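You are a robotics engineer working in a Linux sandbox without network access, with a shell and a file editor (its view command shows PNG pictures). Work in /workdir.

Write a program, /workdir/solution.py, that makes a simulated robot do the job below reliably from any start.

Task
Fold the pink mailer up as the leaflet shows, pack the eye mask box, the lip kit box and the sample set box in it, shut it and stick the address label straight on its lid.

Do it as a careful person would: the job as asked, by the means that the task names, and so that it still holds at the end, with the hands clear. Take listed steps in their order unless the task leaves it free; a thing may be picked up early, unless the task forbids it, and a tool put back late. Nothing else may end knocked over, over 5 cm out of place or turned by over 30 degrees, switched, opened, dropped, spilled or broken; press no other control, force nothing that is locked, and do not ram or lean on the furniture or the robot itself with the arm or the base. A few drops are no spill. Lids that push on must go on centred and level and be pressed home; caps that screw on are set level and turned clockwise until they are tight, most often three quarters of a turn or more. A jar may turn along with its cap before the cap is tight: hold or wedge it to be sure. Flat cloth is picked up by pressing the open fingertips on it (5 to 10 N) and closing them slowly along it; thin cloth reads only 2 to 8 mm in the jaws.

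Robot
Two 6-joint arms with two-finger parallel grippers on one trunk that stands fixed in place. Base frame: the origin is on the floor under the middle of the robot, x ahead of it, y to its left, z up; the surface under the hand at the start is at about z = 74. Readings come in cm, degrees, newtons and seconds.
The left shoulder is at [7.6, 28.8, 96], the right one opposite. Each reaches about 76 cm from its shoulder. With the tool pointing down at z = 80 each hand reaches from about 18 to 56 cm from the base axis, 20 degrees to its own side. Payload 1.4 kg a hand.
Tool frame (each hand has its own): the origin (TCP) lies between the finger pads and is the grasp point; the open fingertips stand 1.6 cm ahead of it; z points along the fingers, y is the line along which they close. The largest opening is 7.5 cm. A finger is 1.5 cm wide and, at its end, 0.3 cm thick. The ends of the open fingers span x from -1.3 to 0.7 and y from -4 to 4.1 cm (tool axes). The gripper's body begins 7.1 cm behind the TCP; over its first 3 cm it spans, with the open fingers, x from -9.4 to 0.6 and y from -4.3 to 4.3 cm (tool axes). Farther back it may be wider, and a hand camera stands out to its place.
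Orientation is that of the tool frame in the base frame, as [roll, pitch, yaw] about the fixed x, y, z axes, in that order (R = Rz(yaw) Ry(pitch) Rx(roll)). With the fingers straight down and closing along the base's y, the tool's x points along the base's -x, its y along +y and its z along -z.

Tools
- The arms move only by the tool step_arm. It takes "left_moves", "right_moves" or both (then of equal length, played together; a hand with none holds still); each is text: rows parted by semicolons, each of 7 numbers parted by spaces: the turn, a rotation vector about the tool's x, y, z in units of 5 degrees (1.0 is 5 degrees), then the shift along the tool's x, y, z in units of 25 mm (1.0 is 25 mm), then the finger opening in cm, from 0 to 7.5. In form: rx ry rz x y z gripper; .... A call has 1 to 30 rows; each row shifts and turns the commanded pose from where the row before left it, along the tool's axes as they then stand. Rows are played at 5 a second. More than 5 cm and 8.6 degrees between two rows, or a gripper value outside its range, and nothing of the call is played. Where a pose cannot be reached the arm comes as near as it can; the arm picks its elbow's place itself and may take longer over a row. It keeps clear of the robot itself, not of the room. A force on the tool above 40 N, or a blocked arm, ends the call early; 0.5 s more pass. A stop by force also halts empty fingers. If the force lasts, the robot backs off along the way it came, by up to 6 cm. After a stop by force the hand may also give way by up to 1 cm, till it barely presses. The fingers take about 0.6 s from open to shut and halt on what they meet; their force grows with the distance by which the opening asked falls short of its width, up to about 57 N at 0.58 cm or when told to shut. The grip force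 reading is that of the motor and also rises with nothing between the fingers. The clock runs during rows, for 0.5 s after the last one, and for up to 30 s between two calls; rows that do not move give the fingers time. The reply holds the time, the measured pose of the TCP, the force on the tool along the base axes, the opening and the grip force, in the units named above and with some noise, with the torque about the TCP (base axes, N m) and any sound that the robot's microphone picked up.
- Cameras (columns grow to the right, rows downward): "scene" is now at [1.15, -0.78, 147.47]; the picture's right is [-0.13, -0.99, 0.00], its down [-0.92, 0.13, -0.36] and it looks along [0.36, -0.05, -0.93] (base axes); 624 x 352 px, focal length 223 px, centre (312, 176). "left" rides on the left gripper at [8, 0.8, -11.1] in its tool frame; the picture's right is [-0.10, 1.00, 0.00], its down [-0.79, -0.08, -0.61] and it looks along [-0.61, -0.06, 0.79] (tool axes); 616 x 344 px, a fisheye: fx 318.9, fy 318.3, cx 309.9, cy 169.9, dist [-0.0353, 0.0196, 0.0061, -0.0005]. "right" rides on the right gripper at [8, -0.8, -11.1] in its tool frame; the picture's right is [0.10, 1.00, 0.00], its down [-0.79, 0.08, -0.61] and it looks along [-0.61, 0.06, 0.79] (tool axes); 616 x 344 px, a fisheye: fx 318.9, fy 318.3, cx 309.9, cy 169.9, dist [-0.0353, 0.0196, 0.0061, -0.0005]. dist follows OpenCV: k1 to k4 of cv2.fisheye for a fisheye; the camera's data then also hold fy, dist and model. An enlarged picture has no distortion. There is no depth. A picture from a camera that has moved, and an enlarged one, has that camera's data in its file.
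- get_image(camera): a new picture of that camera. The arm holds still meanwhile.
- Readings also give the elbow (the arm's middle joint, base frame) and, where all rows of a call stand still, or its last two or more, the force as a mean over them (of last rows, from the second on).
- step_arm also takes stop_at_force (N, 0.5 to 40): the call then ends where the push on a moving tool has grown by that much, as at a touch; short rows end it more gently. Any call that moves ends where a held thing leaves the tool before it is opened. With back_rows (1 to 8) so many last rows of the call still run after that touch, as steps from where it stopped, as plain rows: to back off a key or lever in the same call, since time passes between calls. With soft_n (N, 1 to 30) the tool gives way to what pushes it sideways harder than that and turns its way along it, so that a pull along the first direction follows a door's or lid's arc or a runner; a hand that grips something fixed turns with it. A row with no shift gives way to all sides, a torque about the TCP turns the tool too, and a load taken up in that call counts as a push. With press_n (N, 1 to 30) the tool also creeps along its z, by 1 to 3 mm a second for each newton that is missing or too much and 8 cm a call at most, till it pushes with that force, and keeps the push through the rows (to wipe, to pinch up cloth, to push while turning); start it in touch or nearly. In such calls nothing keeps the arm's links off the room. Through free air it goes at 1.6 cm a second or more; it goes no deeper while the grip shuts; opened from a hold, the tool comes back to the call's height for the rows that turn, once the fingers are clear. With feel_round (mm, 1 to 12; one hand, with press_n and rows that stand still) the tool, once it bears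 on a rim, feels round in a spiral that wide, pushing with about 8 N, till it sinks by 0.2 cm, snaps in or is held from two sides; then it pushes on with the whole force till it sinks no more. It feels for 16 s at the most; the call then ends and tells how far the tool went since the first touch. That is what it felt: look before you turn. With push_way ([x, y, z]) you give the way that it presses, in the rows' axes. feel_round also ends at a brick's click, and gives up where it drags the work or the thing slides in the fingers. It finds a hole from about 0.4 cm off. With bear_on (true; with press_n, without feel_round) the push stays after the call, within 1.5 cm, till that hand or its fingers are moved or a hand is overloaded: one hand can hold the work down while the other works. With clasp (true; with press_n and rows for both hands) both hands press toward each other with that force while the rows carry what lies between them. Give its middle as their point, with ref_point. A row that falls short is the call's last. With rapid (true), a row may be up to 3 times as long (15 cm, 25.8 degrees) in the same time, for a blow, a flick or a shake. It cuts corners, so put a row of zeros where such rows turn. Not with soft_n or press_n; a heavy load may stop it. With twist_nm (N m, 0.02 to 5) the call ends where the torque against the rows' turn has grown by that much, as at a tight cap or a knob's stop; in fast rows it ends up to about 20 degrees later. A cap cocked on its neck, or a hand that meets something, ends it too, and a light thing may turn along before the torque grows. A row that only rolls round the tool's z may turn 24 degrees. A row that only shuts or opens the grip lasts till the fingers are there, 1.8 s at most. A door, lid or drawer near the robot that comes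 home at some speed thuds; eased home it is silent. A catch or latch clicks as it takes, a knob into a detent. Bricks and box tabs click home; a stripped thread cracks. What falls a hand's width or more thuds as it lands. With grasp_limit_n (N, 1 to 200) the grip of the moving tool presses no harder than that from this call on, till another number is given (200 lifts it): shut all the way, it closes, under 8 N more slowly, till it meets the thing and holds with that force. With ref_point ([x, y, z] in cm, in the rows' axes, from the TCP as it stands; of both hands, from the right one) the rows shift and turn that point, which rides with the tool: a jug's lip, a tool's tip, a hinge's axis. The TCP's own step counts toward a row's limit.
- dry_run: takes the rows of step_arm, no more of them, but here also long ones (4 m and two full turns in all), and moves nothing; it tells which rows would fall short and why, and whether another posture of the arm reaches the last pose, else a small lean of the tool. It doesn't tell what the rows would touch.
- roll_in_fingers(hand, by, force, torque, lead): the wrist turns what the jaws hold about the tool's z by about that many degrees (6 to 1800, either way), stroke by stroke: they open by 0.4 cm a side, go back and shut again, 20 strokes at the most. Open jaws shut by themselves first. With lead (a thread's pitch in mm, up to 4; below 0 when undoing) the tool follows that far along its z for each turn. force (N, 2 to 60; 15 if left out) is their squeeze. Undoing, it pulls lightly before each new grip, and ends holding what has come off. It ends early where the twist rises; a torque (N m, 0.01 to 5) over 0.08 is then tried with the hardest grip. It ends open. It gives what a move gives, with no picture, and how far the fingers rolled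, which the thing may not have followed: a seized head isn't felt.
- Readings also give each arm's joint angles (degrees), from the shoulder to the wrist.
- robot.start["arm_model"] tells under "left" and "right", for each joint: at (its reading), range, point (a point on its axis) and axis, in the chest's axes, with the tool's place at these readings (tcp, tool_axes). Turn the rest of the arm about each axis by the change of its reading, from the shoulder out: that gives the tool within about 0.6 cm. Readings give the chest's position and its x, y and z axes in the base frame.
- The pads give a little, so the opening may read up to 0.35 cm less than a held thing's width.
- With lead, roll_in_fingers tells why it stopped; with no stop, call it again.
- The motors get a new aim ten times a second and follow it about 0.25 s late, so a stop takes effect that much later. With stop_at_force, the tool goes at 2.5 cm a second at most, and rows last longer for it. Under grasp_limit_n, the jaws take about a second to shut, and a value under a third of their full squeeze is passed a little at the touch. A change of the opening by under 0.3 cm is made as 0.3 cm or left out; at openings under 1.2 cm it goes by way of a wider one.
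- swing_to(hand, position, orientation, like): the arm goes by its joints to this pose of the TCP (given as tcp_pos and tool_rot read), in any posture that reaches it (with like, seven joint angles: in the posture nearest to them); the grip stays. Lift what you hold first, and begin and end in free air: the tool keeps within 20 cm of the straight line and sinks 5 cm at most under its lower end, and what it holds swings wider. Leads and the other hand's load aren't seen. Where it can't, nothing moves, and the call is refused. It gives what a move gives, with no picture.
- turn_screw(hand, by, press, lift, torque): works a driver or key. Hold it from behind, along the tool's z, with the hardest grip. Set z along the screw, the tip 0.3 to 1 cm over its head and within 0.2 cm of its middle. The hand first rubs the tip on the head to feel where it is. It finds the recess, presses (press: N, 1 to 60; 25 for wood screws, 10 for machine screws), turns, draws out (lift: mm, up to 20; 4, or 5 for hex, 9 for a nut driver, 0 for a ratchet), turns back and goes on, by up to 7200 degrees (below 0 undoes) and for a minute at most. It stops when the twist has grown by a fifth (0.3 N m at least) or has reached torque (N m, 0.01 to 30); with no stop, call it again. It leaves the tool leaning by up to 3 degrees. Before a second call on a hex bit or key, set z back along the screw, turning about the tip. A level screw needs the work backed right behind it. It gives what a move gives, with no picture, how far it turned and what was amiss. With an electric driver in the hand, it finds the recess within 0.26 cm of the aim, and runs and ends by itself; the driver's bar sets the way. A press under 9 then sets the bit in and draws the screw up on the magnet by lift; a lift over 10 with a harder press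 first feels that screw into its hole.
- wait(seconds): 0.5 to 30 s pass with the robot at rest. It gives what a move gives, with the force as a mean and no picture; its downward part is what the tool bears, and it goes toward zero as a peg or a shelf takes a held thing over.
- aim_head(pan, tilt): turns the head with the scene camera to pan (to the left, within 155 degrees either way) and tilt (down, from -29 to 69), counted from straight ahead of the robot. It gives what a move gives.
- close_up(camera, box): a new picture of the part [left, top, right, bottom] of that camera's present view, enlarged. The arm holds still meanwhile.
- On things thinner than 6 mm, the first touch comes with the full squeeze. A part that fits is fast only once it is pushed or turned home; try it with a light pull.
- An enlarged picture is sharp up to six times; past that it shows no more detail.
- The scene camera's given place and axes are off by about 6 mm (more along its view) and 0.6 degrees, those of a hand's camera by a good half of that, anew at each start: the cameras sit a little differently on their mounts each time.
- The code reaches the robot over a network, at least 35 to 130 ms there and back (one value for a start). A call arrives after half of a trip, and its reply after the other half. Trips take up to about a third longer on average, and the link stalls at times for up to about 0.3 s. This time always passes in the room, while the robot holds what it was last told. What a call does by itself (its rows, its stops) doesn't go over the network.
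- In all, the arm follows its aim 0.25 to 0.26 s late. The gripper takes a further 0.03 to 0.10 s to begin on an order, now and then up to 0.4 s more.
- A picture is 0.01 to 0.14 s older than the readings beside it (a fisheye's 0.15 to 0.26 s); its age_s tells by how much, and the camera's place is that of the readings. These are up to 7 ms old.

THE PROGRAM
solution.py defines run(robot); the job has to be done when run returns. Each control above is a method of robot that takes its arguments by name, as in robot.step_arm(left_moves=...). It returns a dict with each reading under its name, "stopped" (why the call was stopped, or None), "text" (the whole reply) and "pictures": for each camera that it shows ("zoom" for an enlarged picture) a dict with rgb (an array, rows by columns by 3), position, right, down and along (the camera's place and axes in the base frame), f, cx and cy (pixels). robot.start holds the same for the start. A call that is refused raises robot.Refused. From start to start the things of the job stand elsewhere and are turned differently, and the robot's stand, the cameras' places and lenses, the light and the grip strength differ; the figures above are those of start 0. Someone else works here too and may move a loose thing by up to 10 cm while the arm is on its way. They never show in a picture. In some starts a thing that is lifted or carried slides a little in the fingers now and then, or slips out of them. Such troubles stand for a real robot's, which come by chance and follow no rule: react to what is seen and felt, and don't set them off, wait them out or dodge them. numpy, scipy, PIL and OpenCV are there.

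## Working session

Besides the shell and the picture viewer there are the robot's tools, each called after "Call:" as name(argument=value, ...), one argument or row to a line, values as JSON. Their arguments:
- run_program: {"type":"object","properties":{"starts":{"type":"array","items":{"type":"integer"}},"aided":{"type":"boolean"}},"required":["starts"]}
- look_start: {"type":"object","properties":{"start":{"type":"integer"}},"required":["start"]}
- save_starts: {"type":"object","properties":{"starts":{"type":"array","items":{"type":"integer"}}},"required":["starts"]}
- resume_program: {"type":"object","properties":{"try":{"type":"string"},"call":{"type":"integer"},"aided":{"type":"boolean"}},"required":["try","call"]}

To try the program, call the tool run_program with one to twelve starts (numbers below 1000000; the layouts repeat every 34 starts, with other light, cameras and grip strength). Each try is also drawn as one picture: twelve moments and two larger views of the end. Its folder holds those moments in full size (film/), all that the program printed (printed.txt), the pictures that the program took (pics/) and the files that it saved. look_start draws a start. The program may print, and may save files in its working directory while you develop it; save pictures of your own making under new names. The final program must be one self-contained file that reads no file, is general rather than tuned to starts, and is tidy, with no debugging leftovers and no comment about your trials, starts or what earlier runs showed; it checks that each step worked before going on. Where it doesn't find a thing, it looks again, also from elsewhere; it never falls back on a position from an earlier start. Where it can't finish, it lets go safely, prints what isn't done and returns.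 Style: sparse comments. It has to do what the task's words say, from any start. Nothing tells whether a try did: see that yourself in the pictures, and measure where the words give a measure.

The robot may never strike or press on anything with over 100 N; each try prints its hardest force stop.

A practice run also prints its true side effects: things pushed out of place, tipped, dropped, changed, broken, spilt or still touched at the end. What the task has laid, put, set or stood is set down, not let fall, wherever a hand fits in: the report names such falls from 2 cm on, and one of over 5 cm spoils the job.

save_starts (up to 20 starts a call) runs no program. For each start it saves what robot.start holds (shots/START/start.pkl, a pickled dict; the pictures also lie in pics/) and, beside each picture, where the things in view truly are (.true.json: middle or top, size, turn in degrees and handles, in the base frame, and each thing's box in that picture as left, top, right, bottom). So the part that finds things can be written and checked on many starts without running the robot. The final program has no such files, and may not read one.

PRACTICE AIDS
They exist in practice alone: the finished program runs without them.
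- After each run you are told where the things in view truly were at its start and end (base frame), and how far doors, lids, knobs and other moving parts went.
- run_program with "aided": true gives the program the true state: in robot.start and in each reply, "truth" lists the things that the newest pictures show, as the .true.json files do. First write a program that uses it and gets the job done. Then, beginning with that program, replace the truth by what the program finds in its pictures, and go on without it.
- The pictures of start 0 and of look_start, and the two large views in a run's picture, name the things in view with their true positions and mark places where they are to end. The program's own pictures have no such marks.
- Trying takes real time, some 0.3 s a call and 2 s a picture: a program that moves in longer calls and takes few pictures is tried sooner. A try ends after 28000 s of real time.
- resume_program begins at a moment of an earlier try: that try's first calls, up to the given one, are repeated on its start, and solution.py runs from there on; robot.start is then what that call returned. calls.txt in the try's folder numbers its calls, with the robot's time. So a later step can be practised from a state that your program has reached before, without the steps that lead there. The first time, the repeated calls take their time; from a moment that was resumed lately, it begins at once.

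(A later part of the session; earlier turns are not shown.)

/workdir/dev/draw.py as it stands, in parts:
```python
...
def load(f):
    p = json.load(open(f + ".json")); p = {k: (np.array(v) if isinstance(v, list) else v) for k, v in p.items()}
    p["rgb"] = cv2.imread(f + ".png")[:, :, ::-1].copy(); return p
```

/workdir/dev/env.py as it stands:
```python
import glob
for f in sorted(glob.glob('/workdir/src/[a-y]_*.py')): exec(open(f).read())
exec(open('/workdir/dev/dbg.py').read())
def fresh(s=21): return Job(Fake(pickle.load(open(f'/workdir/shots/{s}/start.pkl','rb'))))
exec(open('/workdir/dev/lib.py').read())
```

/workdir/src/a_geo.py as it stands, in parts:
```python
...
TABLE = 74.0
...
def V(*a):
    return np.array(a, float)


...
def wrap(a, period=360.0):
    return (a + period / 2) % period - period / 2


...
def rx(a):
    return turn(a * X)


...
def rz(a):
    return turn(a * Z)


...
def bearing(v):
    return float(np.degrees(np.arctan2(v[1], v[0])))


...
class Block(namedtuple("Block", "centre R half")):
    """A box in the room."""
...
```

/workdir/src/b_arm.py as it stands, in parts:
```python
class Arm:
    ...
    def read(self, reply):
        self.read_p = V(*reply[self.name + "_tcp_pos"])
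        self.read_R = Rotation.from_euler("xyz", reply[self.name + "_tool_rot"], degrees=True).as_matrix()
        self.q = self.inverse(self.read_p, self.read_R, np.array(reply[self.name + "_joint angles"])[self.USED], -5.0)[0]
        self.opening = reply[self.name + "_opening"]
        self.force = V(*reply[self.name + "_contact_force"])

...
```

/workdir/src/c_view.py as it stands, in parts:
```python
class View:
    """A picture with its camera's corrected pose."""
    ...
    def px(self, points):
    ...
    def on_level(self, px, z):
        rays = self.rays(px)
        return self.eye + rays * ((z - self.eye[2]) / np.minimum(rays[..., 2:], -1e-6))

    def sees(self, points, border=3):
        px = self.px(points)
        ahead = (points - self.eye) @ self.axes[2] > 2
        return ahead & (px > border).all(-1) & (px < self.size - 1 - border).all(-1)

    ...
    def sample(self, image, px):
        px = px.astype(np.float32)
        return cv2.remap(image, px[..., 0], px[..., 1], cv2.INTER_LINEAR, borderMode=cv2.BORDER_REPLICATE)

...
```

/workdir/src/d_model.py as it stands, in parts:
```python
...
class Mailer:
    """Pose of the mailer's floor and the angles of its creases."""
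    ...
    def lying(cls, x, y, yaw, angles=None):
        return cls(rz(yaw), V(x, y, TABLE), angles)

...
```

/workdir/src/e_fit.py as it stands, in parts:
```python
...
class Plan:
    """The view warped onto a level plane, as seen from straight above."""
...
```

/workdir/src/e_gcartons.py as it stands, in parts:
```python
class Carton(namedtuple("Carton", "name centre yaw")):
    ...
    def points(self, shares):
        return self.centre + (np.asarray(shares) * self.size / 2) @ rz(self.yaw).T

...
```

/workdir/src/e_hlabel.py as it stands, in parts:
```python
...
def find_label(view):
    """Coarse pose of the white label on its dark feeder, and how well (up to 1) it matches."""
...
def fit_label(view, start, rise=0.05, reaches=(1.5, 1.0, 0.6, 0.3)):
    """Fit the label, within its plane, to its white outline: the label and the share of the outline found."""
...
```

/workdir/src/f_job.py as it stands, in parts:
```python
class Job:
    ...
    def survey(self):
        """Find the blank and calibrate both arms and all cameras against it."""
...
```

View /workdir/m1.png

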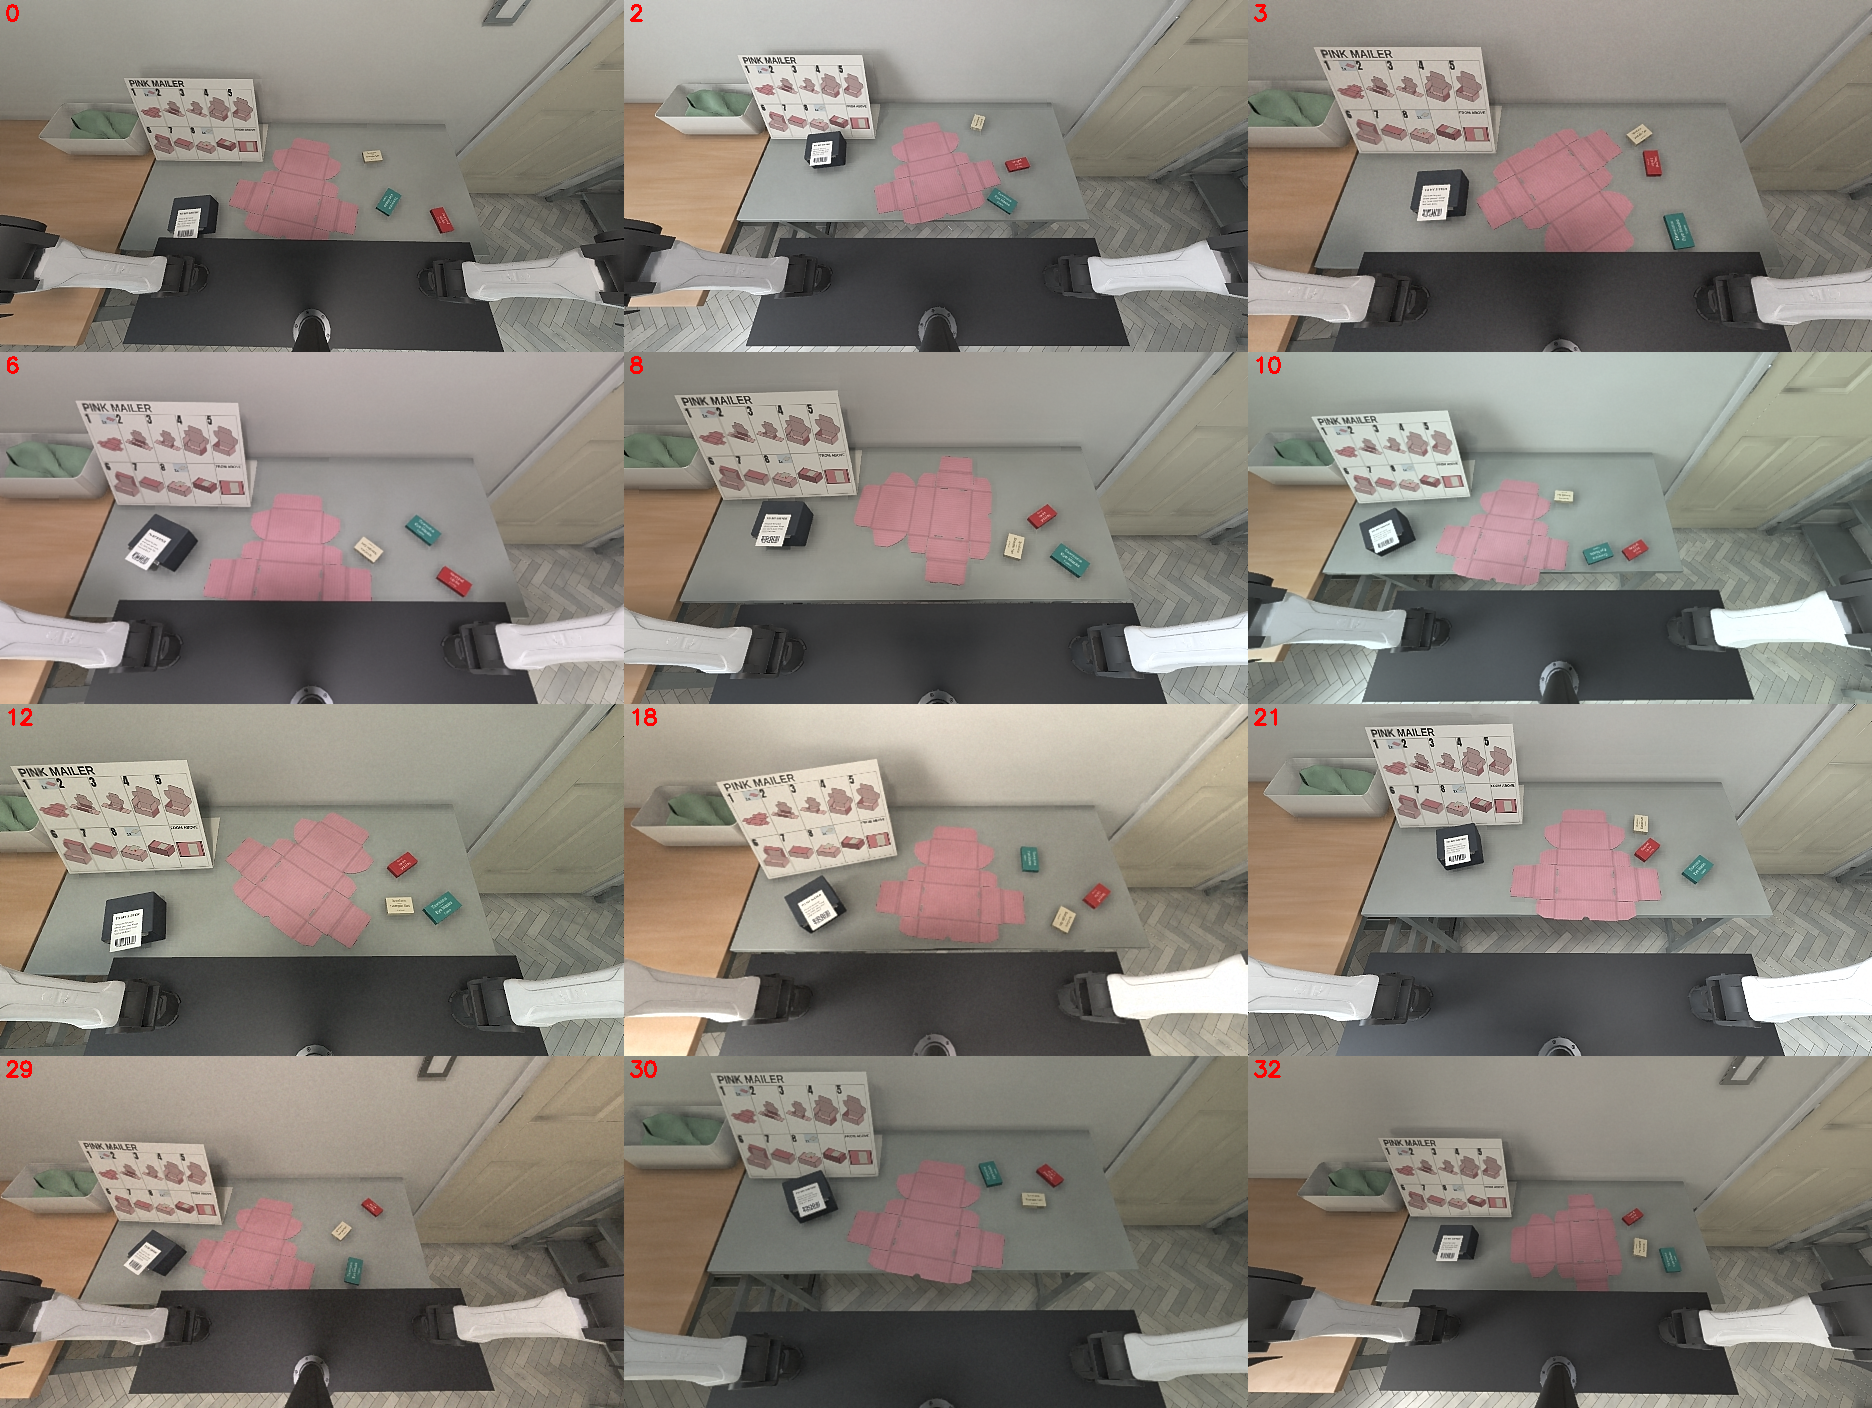

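```bash
cd /workdir && cat > dev/sv.py <<'E'
exec(open('/workdir/dev/env.py').read())
S=[0,2,3,6,8,10,12,18,21,29,30,32]
def survey_job(s):
    d=pickle.load(open(f'/workdir/runs/084_start{s}/survey.pkl','rb')); job=fresh(s); rig=job.rig
    for a,q in zip(rig.arms.values(),d['q']): a.q=q
    rig.head_error=d['head']; rig.scene=d['pics'][0]; job.m=Mailer.lying(*d['m'][0][:2],d['m'][1])
    views=[View(p,rig) for p in d['pics']]
    for a,e in zip(rig.arms.values(),d['err']): a.error=e
    return job,views,d['truth']
def planim(view,z=74,xr=(0,100),yr=(-80,90),step=0.3):
    xs,ys=np.arange(*xr,step)[::-1],np.arange(*yr,step)[::-1]
    P=np.stack([*np.meshgrid(ys,xs)[::-1],np.full((len(xs),len(ys)),z)],-1)
    im=view.sample(view.pic['rgb'],view.px(P))[:,:,::-1].copy(); im[~view.sees(P)]=0
    return im,lambda p:(int((ys[0]-p[1])/step),int((xs[0]-p[0])/step))
E
cat > dev/t.py <<'E'
exec(open('dev/sv.py').read())
ims=[]
for s in S:
    job,views,T=survey_job(s); im,f=planim(views[0])
    for x in range(0,100,10): cv2.line(im,f((x,90)),f((x,85)),(0,0,255)); cv2.line(im,f((x,-75)),f((x,-80)),(0,0,255)); cv2.putText(im,str(x),f((x,-70)),0,0.3,(0,0,255))
    for y in range(-80,90,10): cv2.line(im,f((100,y)),f((96,y)),(0,0,255)); cv2.putText(im,str(y),f((93,y+3)),0,0.3,(0,0,255))
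    cv2.putText(im,str(s),(5,300),0,0.7,(0,0,255),2); ims.append(im)
cv2.imwrite('m1.png',np.vstack([np.hstack(ims[i:i+3]) for i in range(0,12,3)]))
E
python dev/t.py
```

```text
(no output)
```

View /workdir/m1.png

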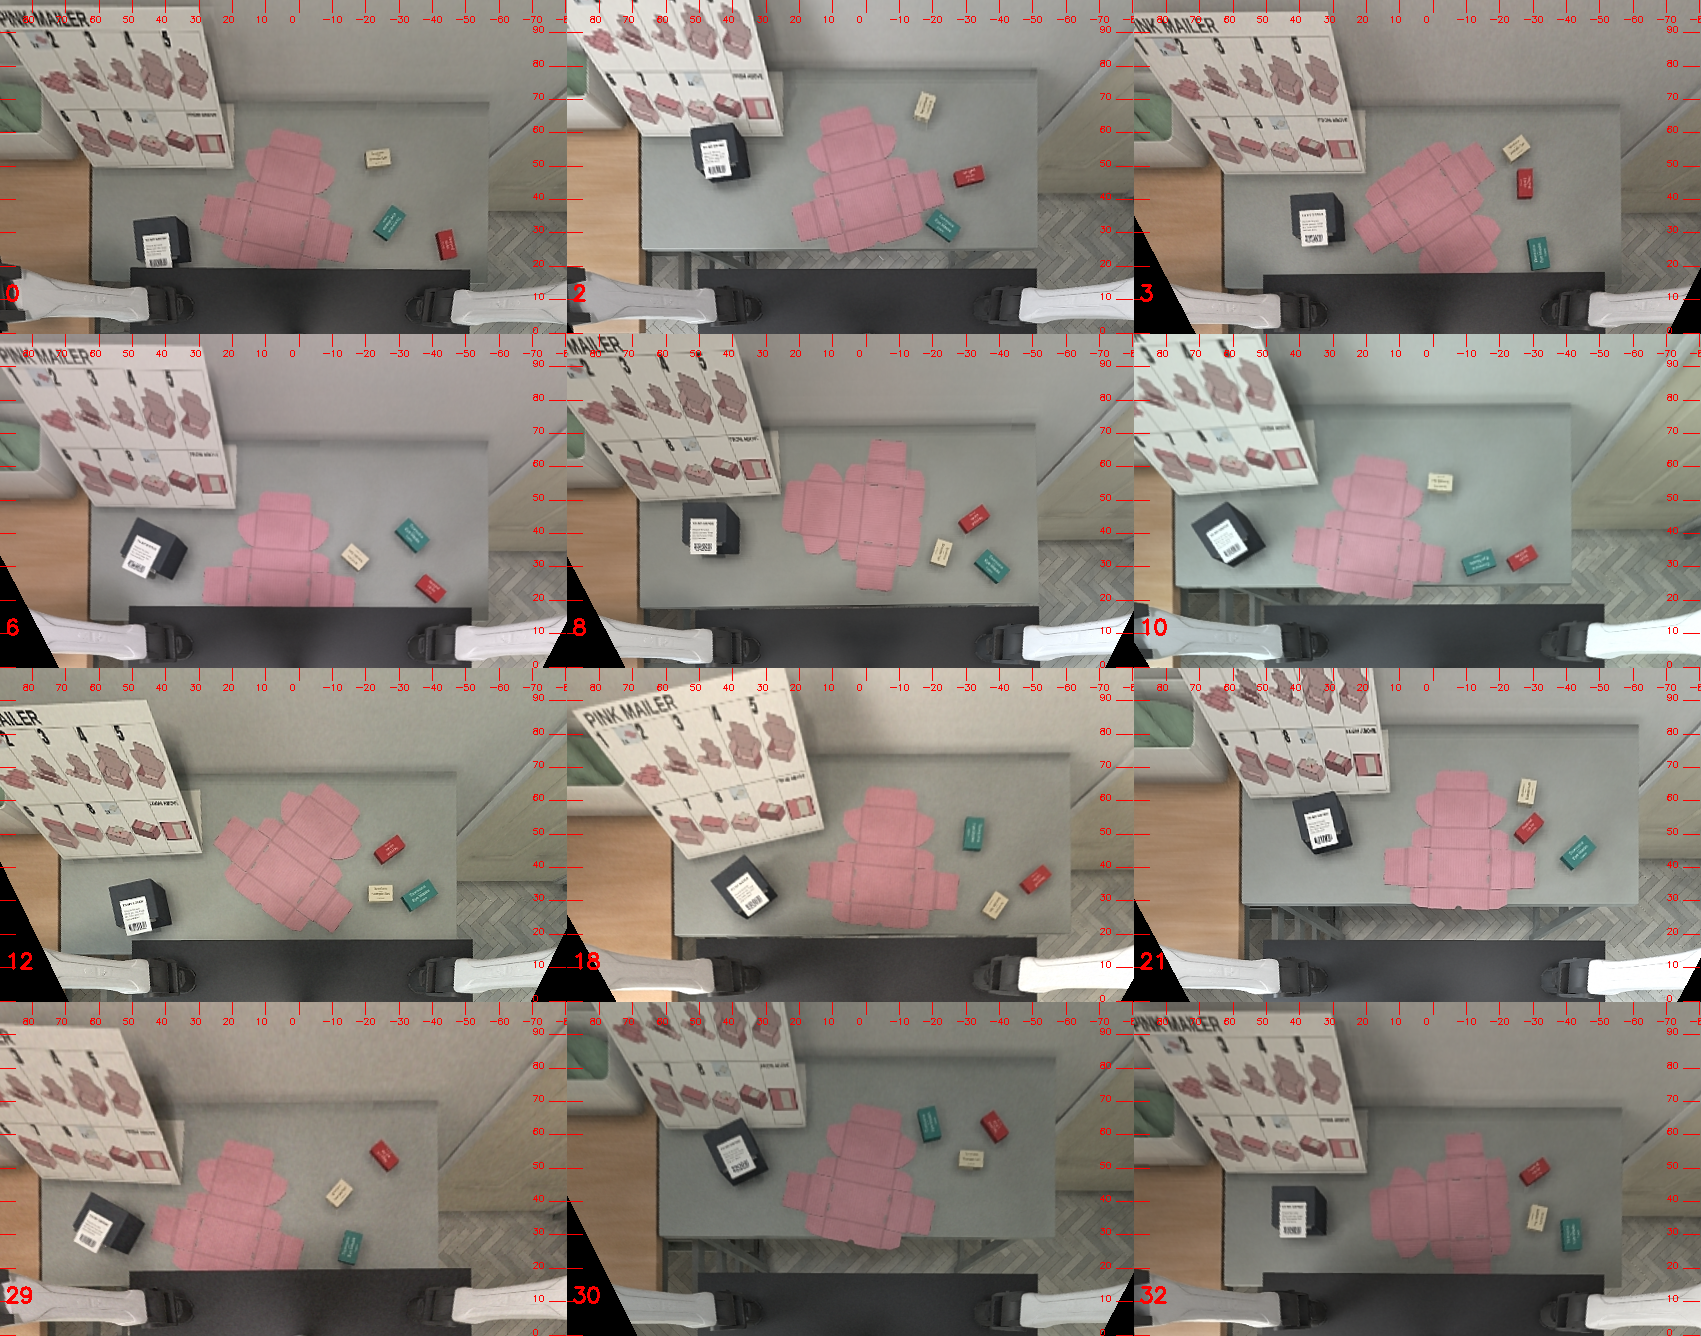

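```bash
cd /workdir && cat > dev/t.py <<'E'
exec(open('dev/sv.py').read())
C={0:(49.5,19.5,-90),2:(59,26,-90),3:(48,20.5,-90),6:(47.5,19.5,-90),8:(51.5,26.5,-87),10:(55,35,-86),12:(44.5,29.5,-88),18:(51.5,13.5,-78),21:(63,13.5,-87),29:(45,36,-93),30:(62,18.5,-90),32:(49,20.5,-90)}
ims=[]
for s in S:
    job,views,T=survey_job(s); x,y,yaw=C[s]; R=rz(yaw)@rx(54)
    a,b=np.meshgrid(np.arange(-18,1,0.04),np.arange(14,-1,-0.04)); P=V(x,y,74)+np.stack([a,b,0*a],-1)@R.T
    v=views[1]; im=v.sample(v.pic['rgb'],v.px(P))[:,:,::-1].copy(); cv2.putText(im,str(s),(5,20),0,0.7,(0,0,255),2); ims.append(im)
cv2.imwrite('m1.png',np.vstack([np.hstack(ims[i:i+4]) for i in range(0,12,4)]))
print([ (t['name'],t.get('centre'),t.get('yaw'),t.get('size')) for t in T.values() if 'mailer' not in t['name']])
E
python dev/t.py; grep -l "goal of" shots/*/pics/*.json shots/*/*.json 2>/dev/null | head -3; python - <<'E'
import json,glob
for f in glob.glob('/workdir/shots/4/pics/*scene*.true.json'):
    t=json.load(open(f)); print(type(t), list(t.keys()) if isinstance(t,dict) else '')
    for x in (t['things'] if isinstance(t,dict) else t):
        if not x['name'].startswith('pink mailer '): print(x)
E
```

```text
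[('eye mask box', [30.5, -40.9, 74.8], 5.0, [9.2, 5.2, 1.6]), ('lip kit box', [49.1, -29.9, 74.8], -54.0, [8.2, 4.2, 1.7]), ('sample set box', [35.2, -30.5, 74.8], 167.0, [7.0, 4.6, 1.7]), ('address label', [31.6, 38.2, 81.5], -90.0, [7.0, 9.5, 0.0]), ('label feeder', [35.1, 38.2, 77.7], -90.0, [12.0, 11.8, 7.5])]
<class 'dict'> ['time_s', 'things']
{'name': 'pink mailer', 'centre': [36.6, -5.0, 74.1], 'size': [18.6, 11.8, 0.3], 'yaw': -91.0, 'tilt': 0, 'foot_top_z': [74.0, 74.3], 'box': [287, 175, 346, 212]}
{'name': 'eye mask box', 'centre': [46.0, -43.1, 74.8], 'size': [9.2, 5.2, 1.6], 'yaw': -52.0, 'tilt': 0, 'foot_top_z': [74.0, 75.6], 'box': [403, 159, 423, 170]}
{'name': 'lip kit box', 'centre': [29.1, -38.5, 74.8], 'size': [8.2, 4.2, 1.7], 'yaw': -45.0, 'tilt': 0, 'foot_top_z': [74.0, 75.7], 'box': [408, 188, 433, 215]}
{'name': 'sample set box', 'centre': [51.3, -26.4, 74.8], 'size': [7.0, 4.6, 1.7], 'yaw': 76.0, 'tilt': 0, 'foot_top_z': [74.0, 75.7], 'box': [358, 143, 379, 157]}
{'name': 'address label', 'centre': [39.3, 32.5, 81.5], 'size': [7.0, 9.5, 0.0], 'yaw': -111.0, 'tilt': 0, 'foot_top_z': [81.4, 81.6], 'box': [177, 173, 211, 205]}
{'name': 'label feeder', 'centre': [42.6, 31.2, 77.7], 'size': [12.0, 11.8, 7.5], 'yaw': -111.0, 'tilt': 0, 'foot_top_z': [74.0, 81.5], 'box': [176, 160, 231, 206]}
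{'name': 'mailer leaflet', 'centre': [63.4, 36.2, 87.3], 'size': [42.0, 19.3, 26.5], 'yaw': -90.0, 'tilt': 0, 'foot_top_z': [74.0, 100.5], 'box': [93, 68, 256, 167]}
```

View /workdir/m1.png

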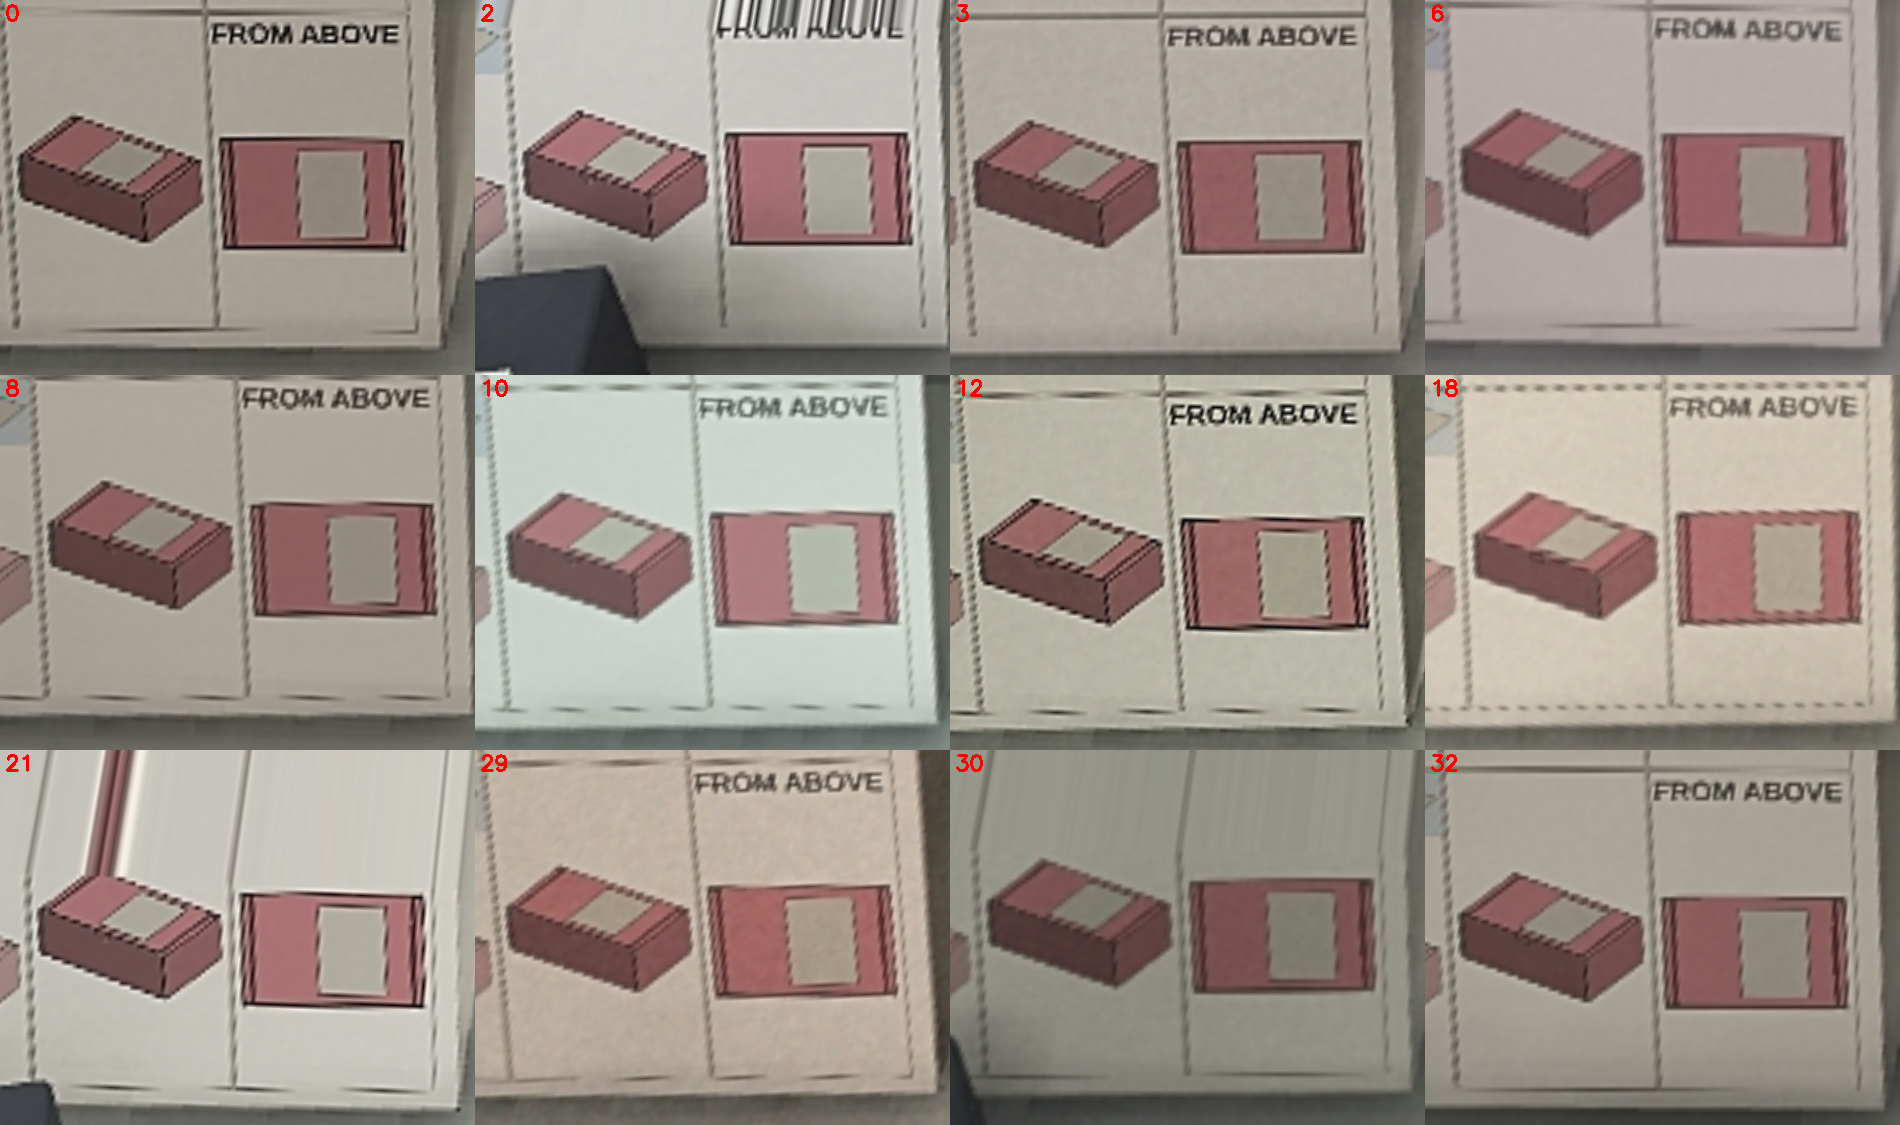

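```bash
cd /workdir && cat > src/e_iroom.py <<'E'
def find_table(view):
    """The table top as a block, from the edges that run along and across it."""
    depth, width = 55.0, 119.0
    plan = Plan(view, TABLE, (22, 95), (-72, 88), 0.5)
    colour = np.stack([plan.light, 2 * plan.red, 2 * plan.blue], -1)

    def edges(strip, axis):
        change = np.median(np.roll(strip, 1, axis) - np.roll(strip, -1, axis), 1 - axis)
        return np.minimum(np.linalg.norm(change, axis=-1), 0.15)[1:-1]

    across, right, left = edges(colour[:, 70:170], 0), edges(colour[16:86], 1), edges(colour[6:46], 1)
    xs, ys = plan.points[0, 1:-1, 0], plan.points[1:-1, 0, 1]
    across, right, left = edges(colour[70:170], 1), edges(colour[:, 16:86], 0), edges(colour[:, 6:46], 0)
    back = max(np.arange(60, 92, 0.5), key=lambda x: np.interp(x, xs, across) + 0.3 * np.interp(x - depth, xs, across, 0))
    side = max(np.arange(-70, -33, 0.5), key=lambda y: np.interp(y, ys, right) + np.interp(y + width, ys, left))
    return Block(V(back - depth / 2, side + width / 2, TABLE - 1), np.eye(3), V(depth / 2, width / 2, 1))


def find_leaflet(view, table):
    """The leaning leaflet as a block, and the share of its outline that shows brighter inside."""
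    half = V(21, 16.4, 0.3)
    t = np.linspace(-0.9, 0.9, 12)
    own = np.vstack([np.c_[t, 0 * t + k, 0 * t, 0 * t + k] for k in (-1, 1)]
                    + [np.c_[0 * t + k, t, 0 * t + k, 0 * t] for k in (-1, 1)])
    corner = table.centre + table.half
    centres = corner + np.mgrid[-26:-3:0.7, -38:-12:0.7, 13.3:14].reshape(3, -1).T
    best = (-np.inf, None)
    for yaw in range(-110, -69, 2):
        R = rz(yaw) @ rx(54)
        inner, outer = (view.sample(view.light, view.px(centres[:, None] + (own[:, :2] * half[:2] + k * own[:, 2:]) @ R.T[:2]))
                        for k in (-0.55, 0.55))
        score = np.clip((inner - outer) / 0.15, -0.3, 1).mean(1)
        best = max(best, (score.max(), Block(centres[score.argmax()], R, half)), key=lambda option: option[0])
    return best[::-1]


E
sed -i '/across, right, left = edges(colour\[:, 70:170\], 0)/d' src/e_iroom.py
cat > dev/t.py <<'E'
exec(open('dev/sv.py').read())
ims=[]
for s in S:
    job,views,T=survey_job(s); im,f=planim(views[0]); t0=time.time()
    tb=find_table(views[0]); lf,sc=find_leaflet(views[0],tb); t1=time.time()
    lb,ls=find_label(views[1]); lb2,sh=fit_label(views[1],lb); tl=T['address label']
    print(s,(tb.centre+tb.half)[:2],lf.centre-tb.centre-tb.half,round(bearing(lf.R[:,0])),round(sc,2),'| label',round(ls,2),lb.centre-tl['centre'],round(wrap(bearing(lb.R[:,0])-tl['yaw'])),'fit',lb2.centre-tl['centre'],round(wrap(bearing(lb2.R[:,0])-tl['yaw']),1),round(sh,2),round(t1-t0,1),round(time.time()-t1,1))
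    for b,c in((tb._replace(centre=tb.centre+Z),(0,255,0)),(lf,(255,0,0))):
        P=b.centre+(V((1,1,0),(1,-1,0),(-1,-1,0),(-1,1,0))*b.half)@b.R.T; P=views[0].on_level(views[0].px(P),74)
        cv2.polylines(im,[np.array([f(p) for p in P])],True,c)
    cv2.putText(im,str(s),(5,300),0,0.7,(0,0,255),2); ims.append(im)
cv2.imwrite('m1.png',cv2.resize(np.vstack([np.hstack(ims[i:i+3]) for i in range(0,12,3)]),None,fx=.75,fy=.75,interpolation=cv2.INTER_AREA))
E
python dev/t.py
```

```text
0 [70.  62.5] [-10.6 -21.2  13.3] -88 0.55 | label 0.93 [ 1.  -0.4  0. ] -2 fit [ 0.84 -0.43  0.01] -0.6 0.72 0.2 0.2
2 [79.5 68. ] [ -8.5 -20.5  13.3] -82 0.54 | label 0.96 [ 0.1 -0.7  0. ] 2 fit [ 0.1  -0.39  0.03] 0.5 1.0 0.2 0.1
3 [69. 63.] [-11.3 -20.5  13.3] -86 0.61 | label 0.97 [-0.9  0.   0. ] -3 fit [-1.03 -0.02  0.03] 1.0 1.0 0.2 0.1
6 [68.5 62.5] [-10.6 -21.2  13.3] -88 0.6 | label 0.97 [-0.5 -0.2  0. ] -4 fit [-0.52 -0.29  0.03] 0.3 1.0 0.2 0.1
8 [73. 68.] [-12.  -19.8  13.3] -84 0.61 | label 0.99 [-1.6  0.1  0. ] 1 fit [-1.77  0.12  0.03] 0.4 1.0 0.2 0.1
10 [79.  77.5] [-16.2 -20.5  13.3] -82 0.63 | label 0.96 [-0.7 -0.6  0. ] -3 fit [-0.55 -0.43  0.03] -0.2 0.98 0.2 0.1
12 [69. 72.] [-15.5 -20.5  13.3] -86 0.57 | label 0.97 [-0.7 -1.1  0. ] -2 fit [-0.7  -0.88  0.  ] 0.0 1.0 0.2 0.1
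18 [74.5 58. ] [-22.5 -24.   13.3] -78 0.64 | label 0.91 [ 0.  -0.6  0. ] 3 fit [-0.15 -0.23  0.03] 0.6 1.0 0.1 0.1
21 [83.5 57.5] [-12.  -22.6  13.3] -84 0.6 | label 0.96 [-0.6 -0.2  0. ] -4 fit [-0.76 -0.3   0.03] -0.1 1.0 0.2 0.1
29 [70.5 77.5] [-14.8 -20.5  13.3] -92 0.59 | label 0.98 [ 0.3 -0.5  0. ] -1 fit [ 0.1  -0.33  0.01] 0.5 1.0 0.1 0.1
30 [84.  62.5] [-12.  -22.6  13.3] -86 0.63 | label 0.96 [-0.7 -0.6  0. ] -1 fit [-0.5  -0.71  0.02] -0.5 0.75 0.2 0.1
32 [68.5 62.5] [-14.8 -22.6  13.3] -90 0.68 | label 0.98 [ 0.  -0.2  0. ] 0 fit [-0.16 -0.2   0.03] -0.1 1.0 0.2 0.1
```

View /workdir/m1.png

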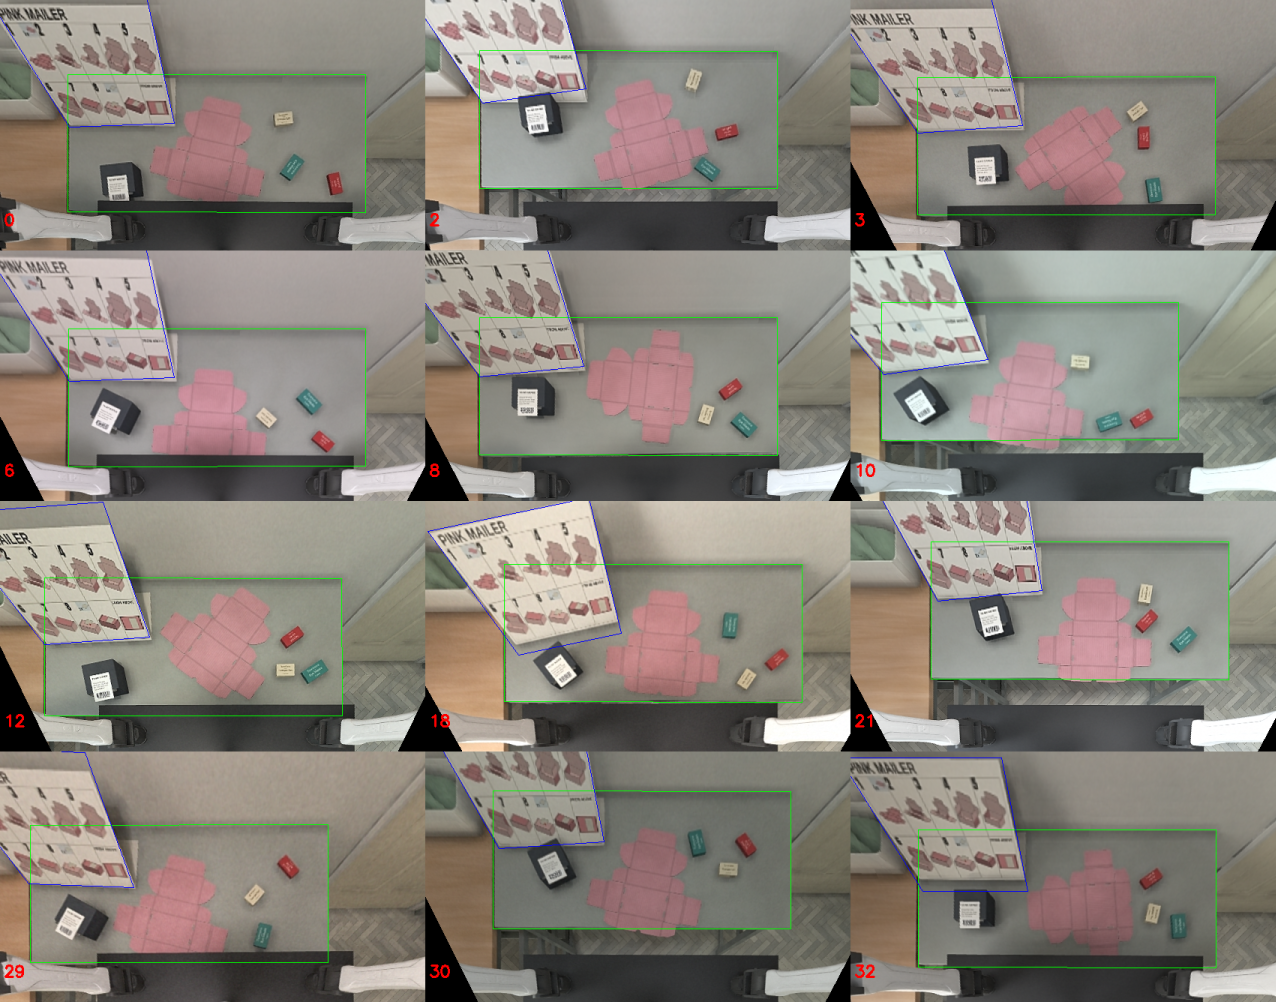

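```bash
cd /workdir && cat > dev/t.py <<'E'
exec(open('dev/sv.py').read())
src=open('src/e_iroom.py').read()
J=[survey_job(s) for s in S]; TB=[find_table(j[1][0]) for j in J]
for hw,hl,lean,z in ((21,14.85,60,13.3),(21,14.85,55,12.6),(21,14.85,65,13.6),(20.5,14.85,60,13.3),(21,15.4,60,13.3),(21,14.3,65,13.3)):
    exec(src.replace("V(21, 16.4, 0.3)",f"V({hw},{hl},0.3)").replace("rx(54)",f"rx({lean})").replace("13.3:14",f"{z}:{z+.5}"))
    r=[find_leaflet(j[1][0],tb) for j,tb in zip(J,TB)]
    print(hw,hl,lean,z,np.array([x[1] for x in r]),np.mean([x[1] for x in r]).round(2))
    if (hw,hl,lean)==(21,14.85,60):
        for s,x,tb in zip(S,r,TB): print('   ',s,x[0].centre-tb.centre-tb.half,round(bearing(x[0].R[:,0])))
E
python dev/t.py
```

```text
21 14.85 60 13.3 [0.97 0.86 0.99 0.91 0.94 0.99 0.95 0.98 1.   0.98 0.95 0.98] 0.96
    0 [-12.7 -21.9  13.3] -90
    2 [-12.7 -21.9  13.3] -90
    3 [-13.4 -21.2  13.3] -90
    6 [-12.7 -21.9  13.3] -90
    8 [-14.1 -20.5  13.3] -88
    10 [-18.3 -21.2  13.3] -86
    12 [-17.6 -21.2  13.3] -88
    18 [-19.7 -23.3  13.3] -78
    21 [-14.1 -23.3  13.3] -88
    29 [-16.9 -21.2  13.3] -94
    30 [-14.1 -23.3  13.3] -90
    32 [-12.  -21.2  13.3] -90
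21 14.85 55 12.6 [0.9  0.78 0.92 0.92 0.88 0.9  0.86 0.99 0.9  0.9  0.87 0.9 ] 0.89
21 14.85 65 13.6 [0.82 0.79 0.83 0.75 0.8  0.89 0.76 0.89 0.96 0.72 0.91 0.82] 0.83
20.5 14.85 60 13.3 [0.89 0.82 0.89 0.87 0.88 0.9  0.94 0.93 0.88 0.96 0.9  0.88] 0.9
21 15.4 60 13.3 [0.88 0.84 0.94 0.92 0.98 1.   0.93 0.97 0.92 0.98 0.94 0.98] 0.94
21 14.3 65 13.3 [0.7  0.73 0.69 0.69 0.7  0.75 0.68 0.78 0.73 0.69 0.69 0.73] 0.71
```

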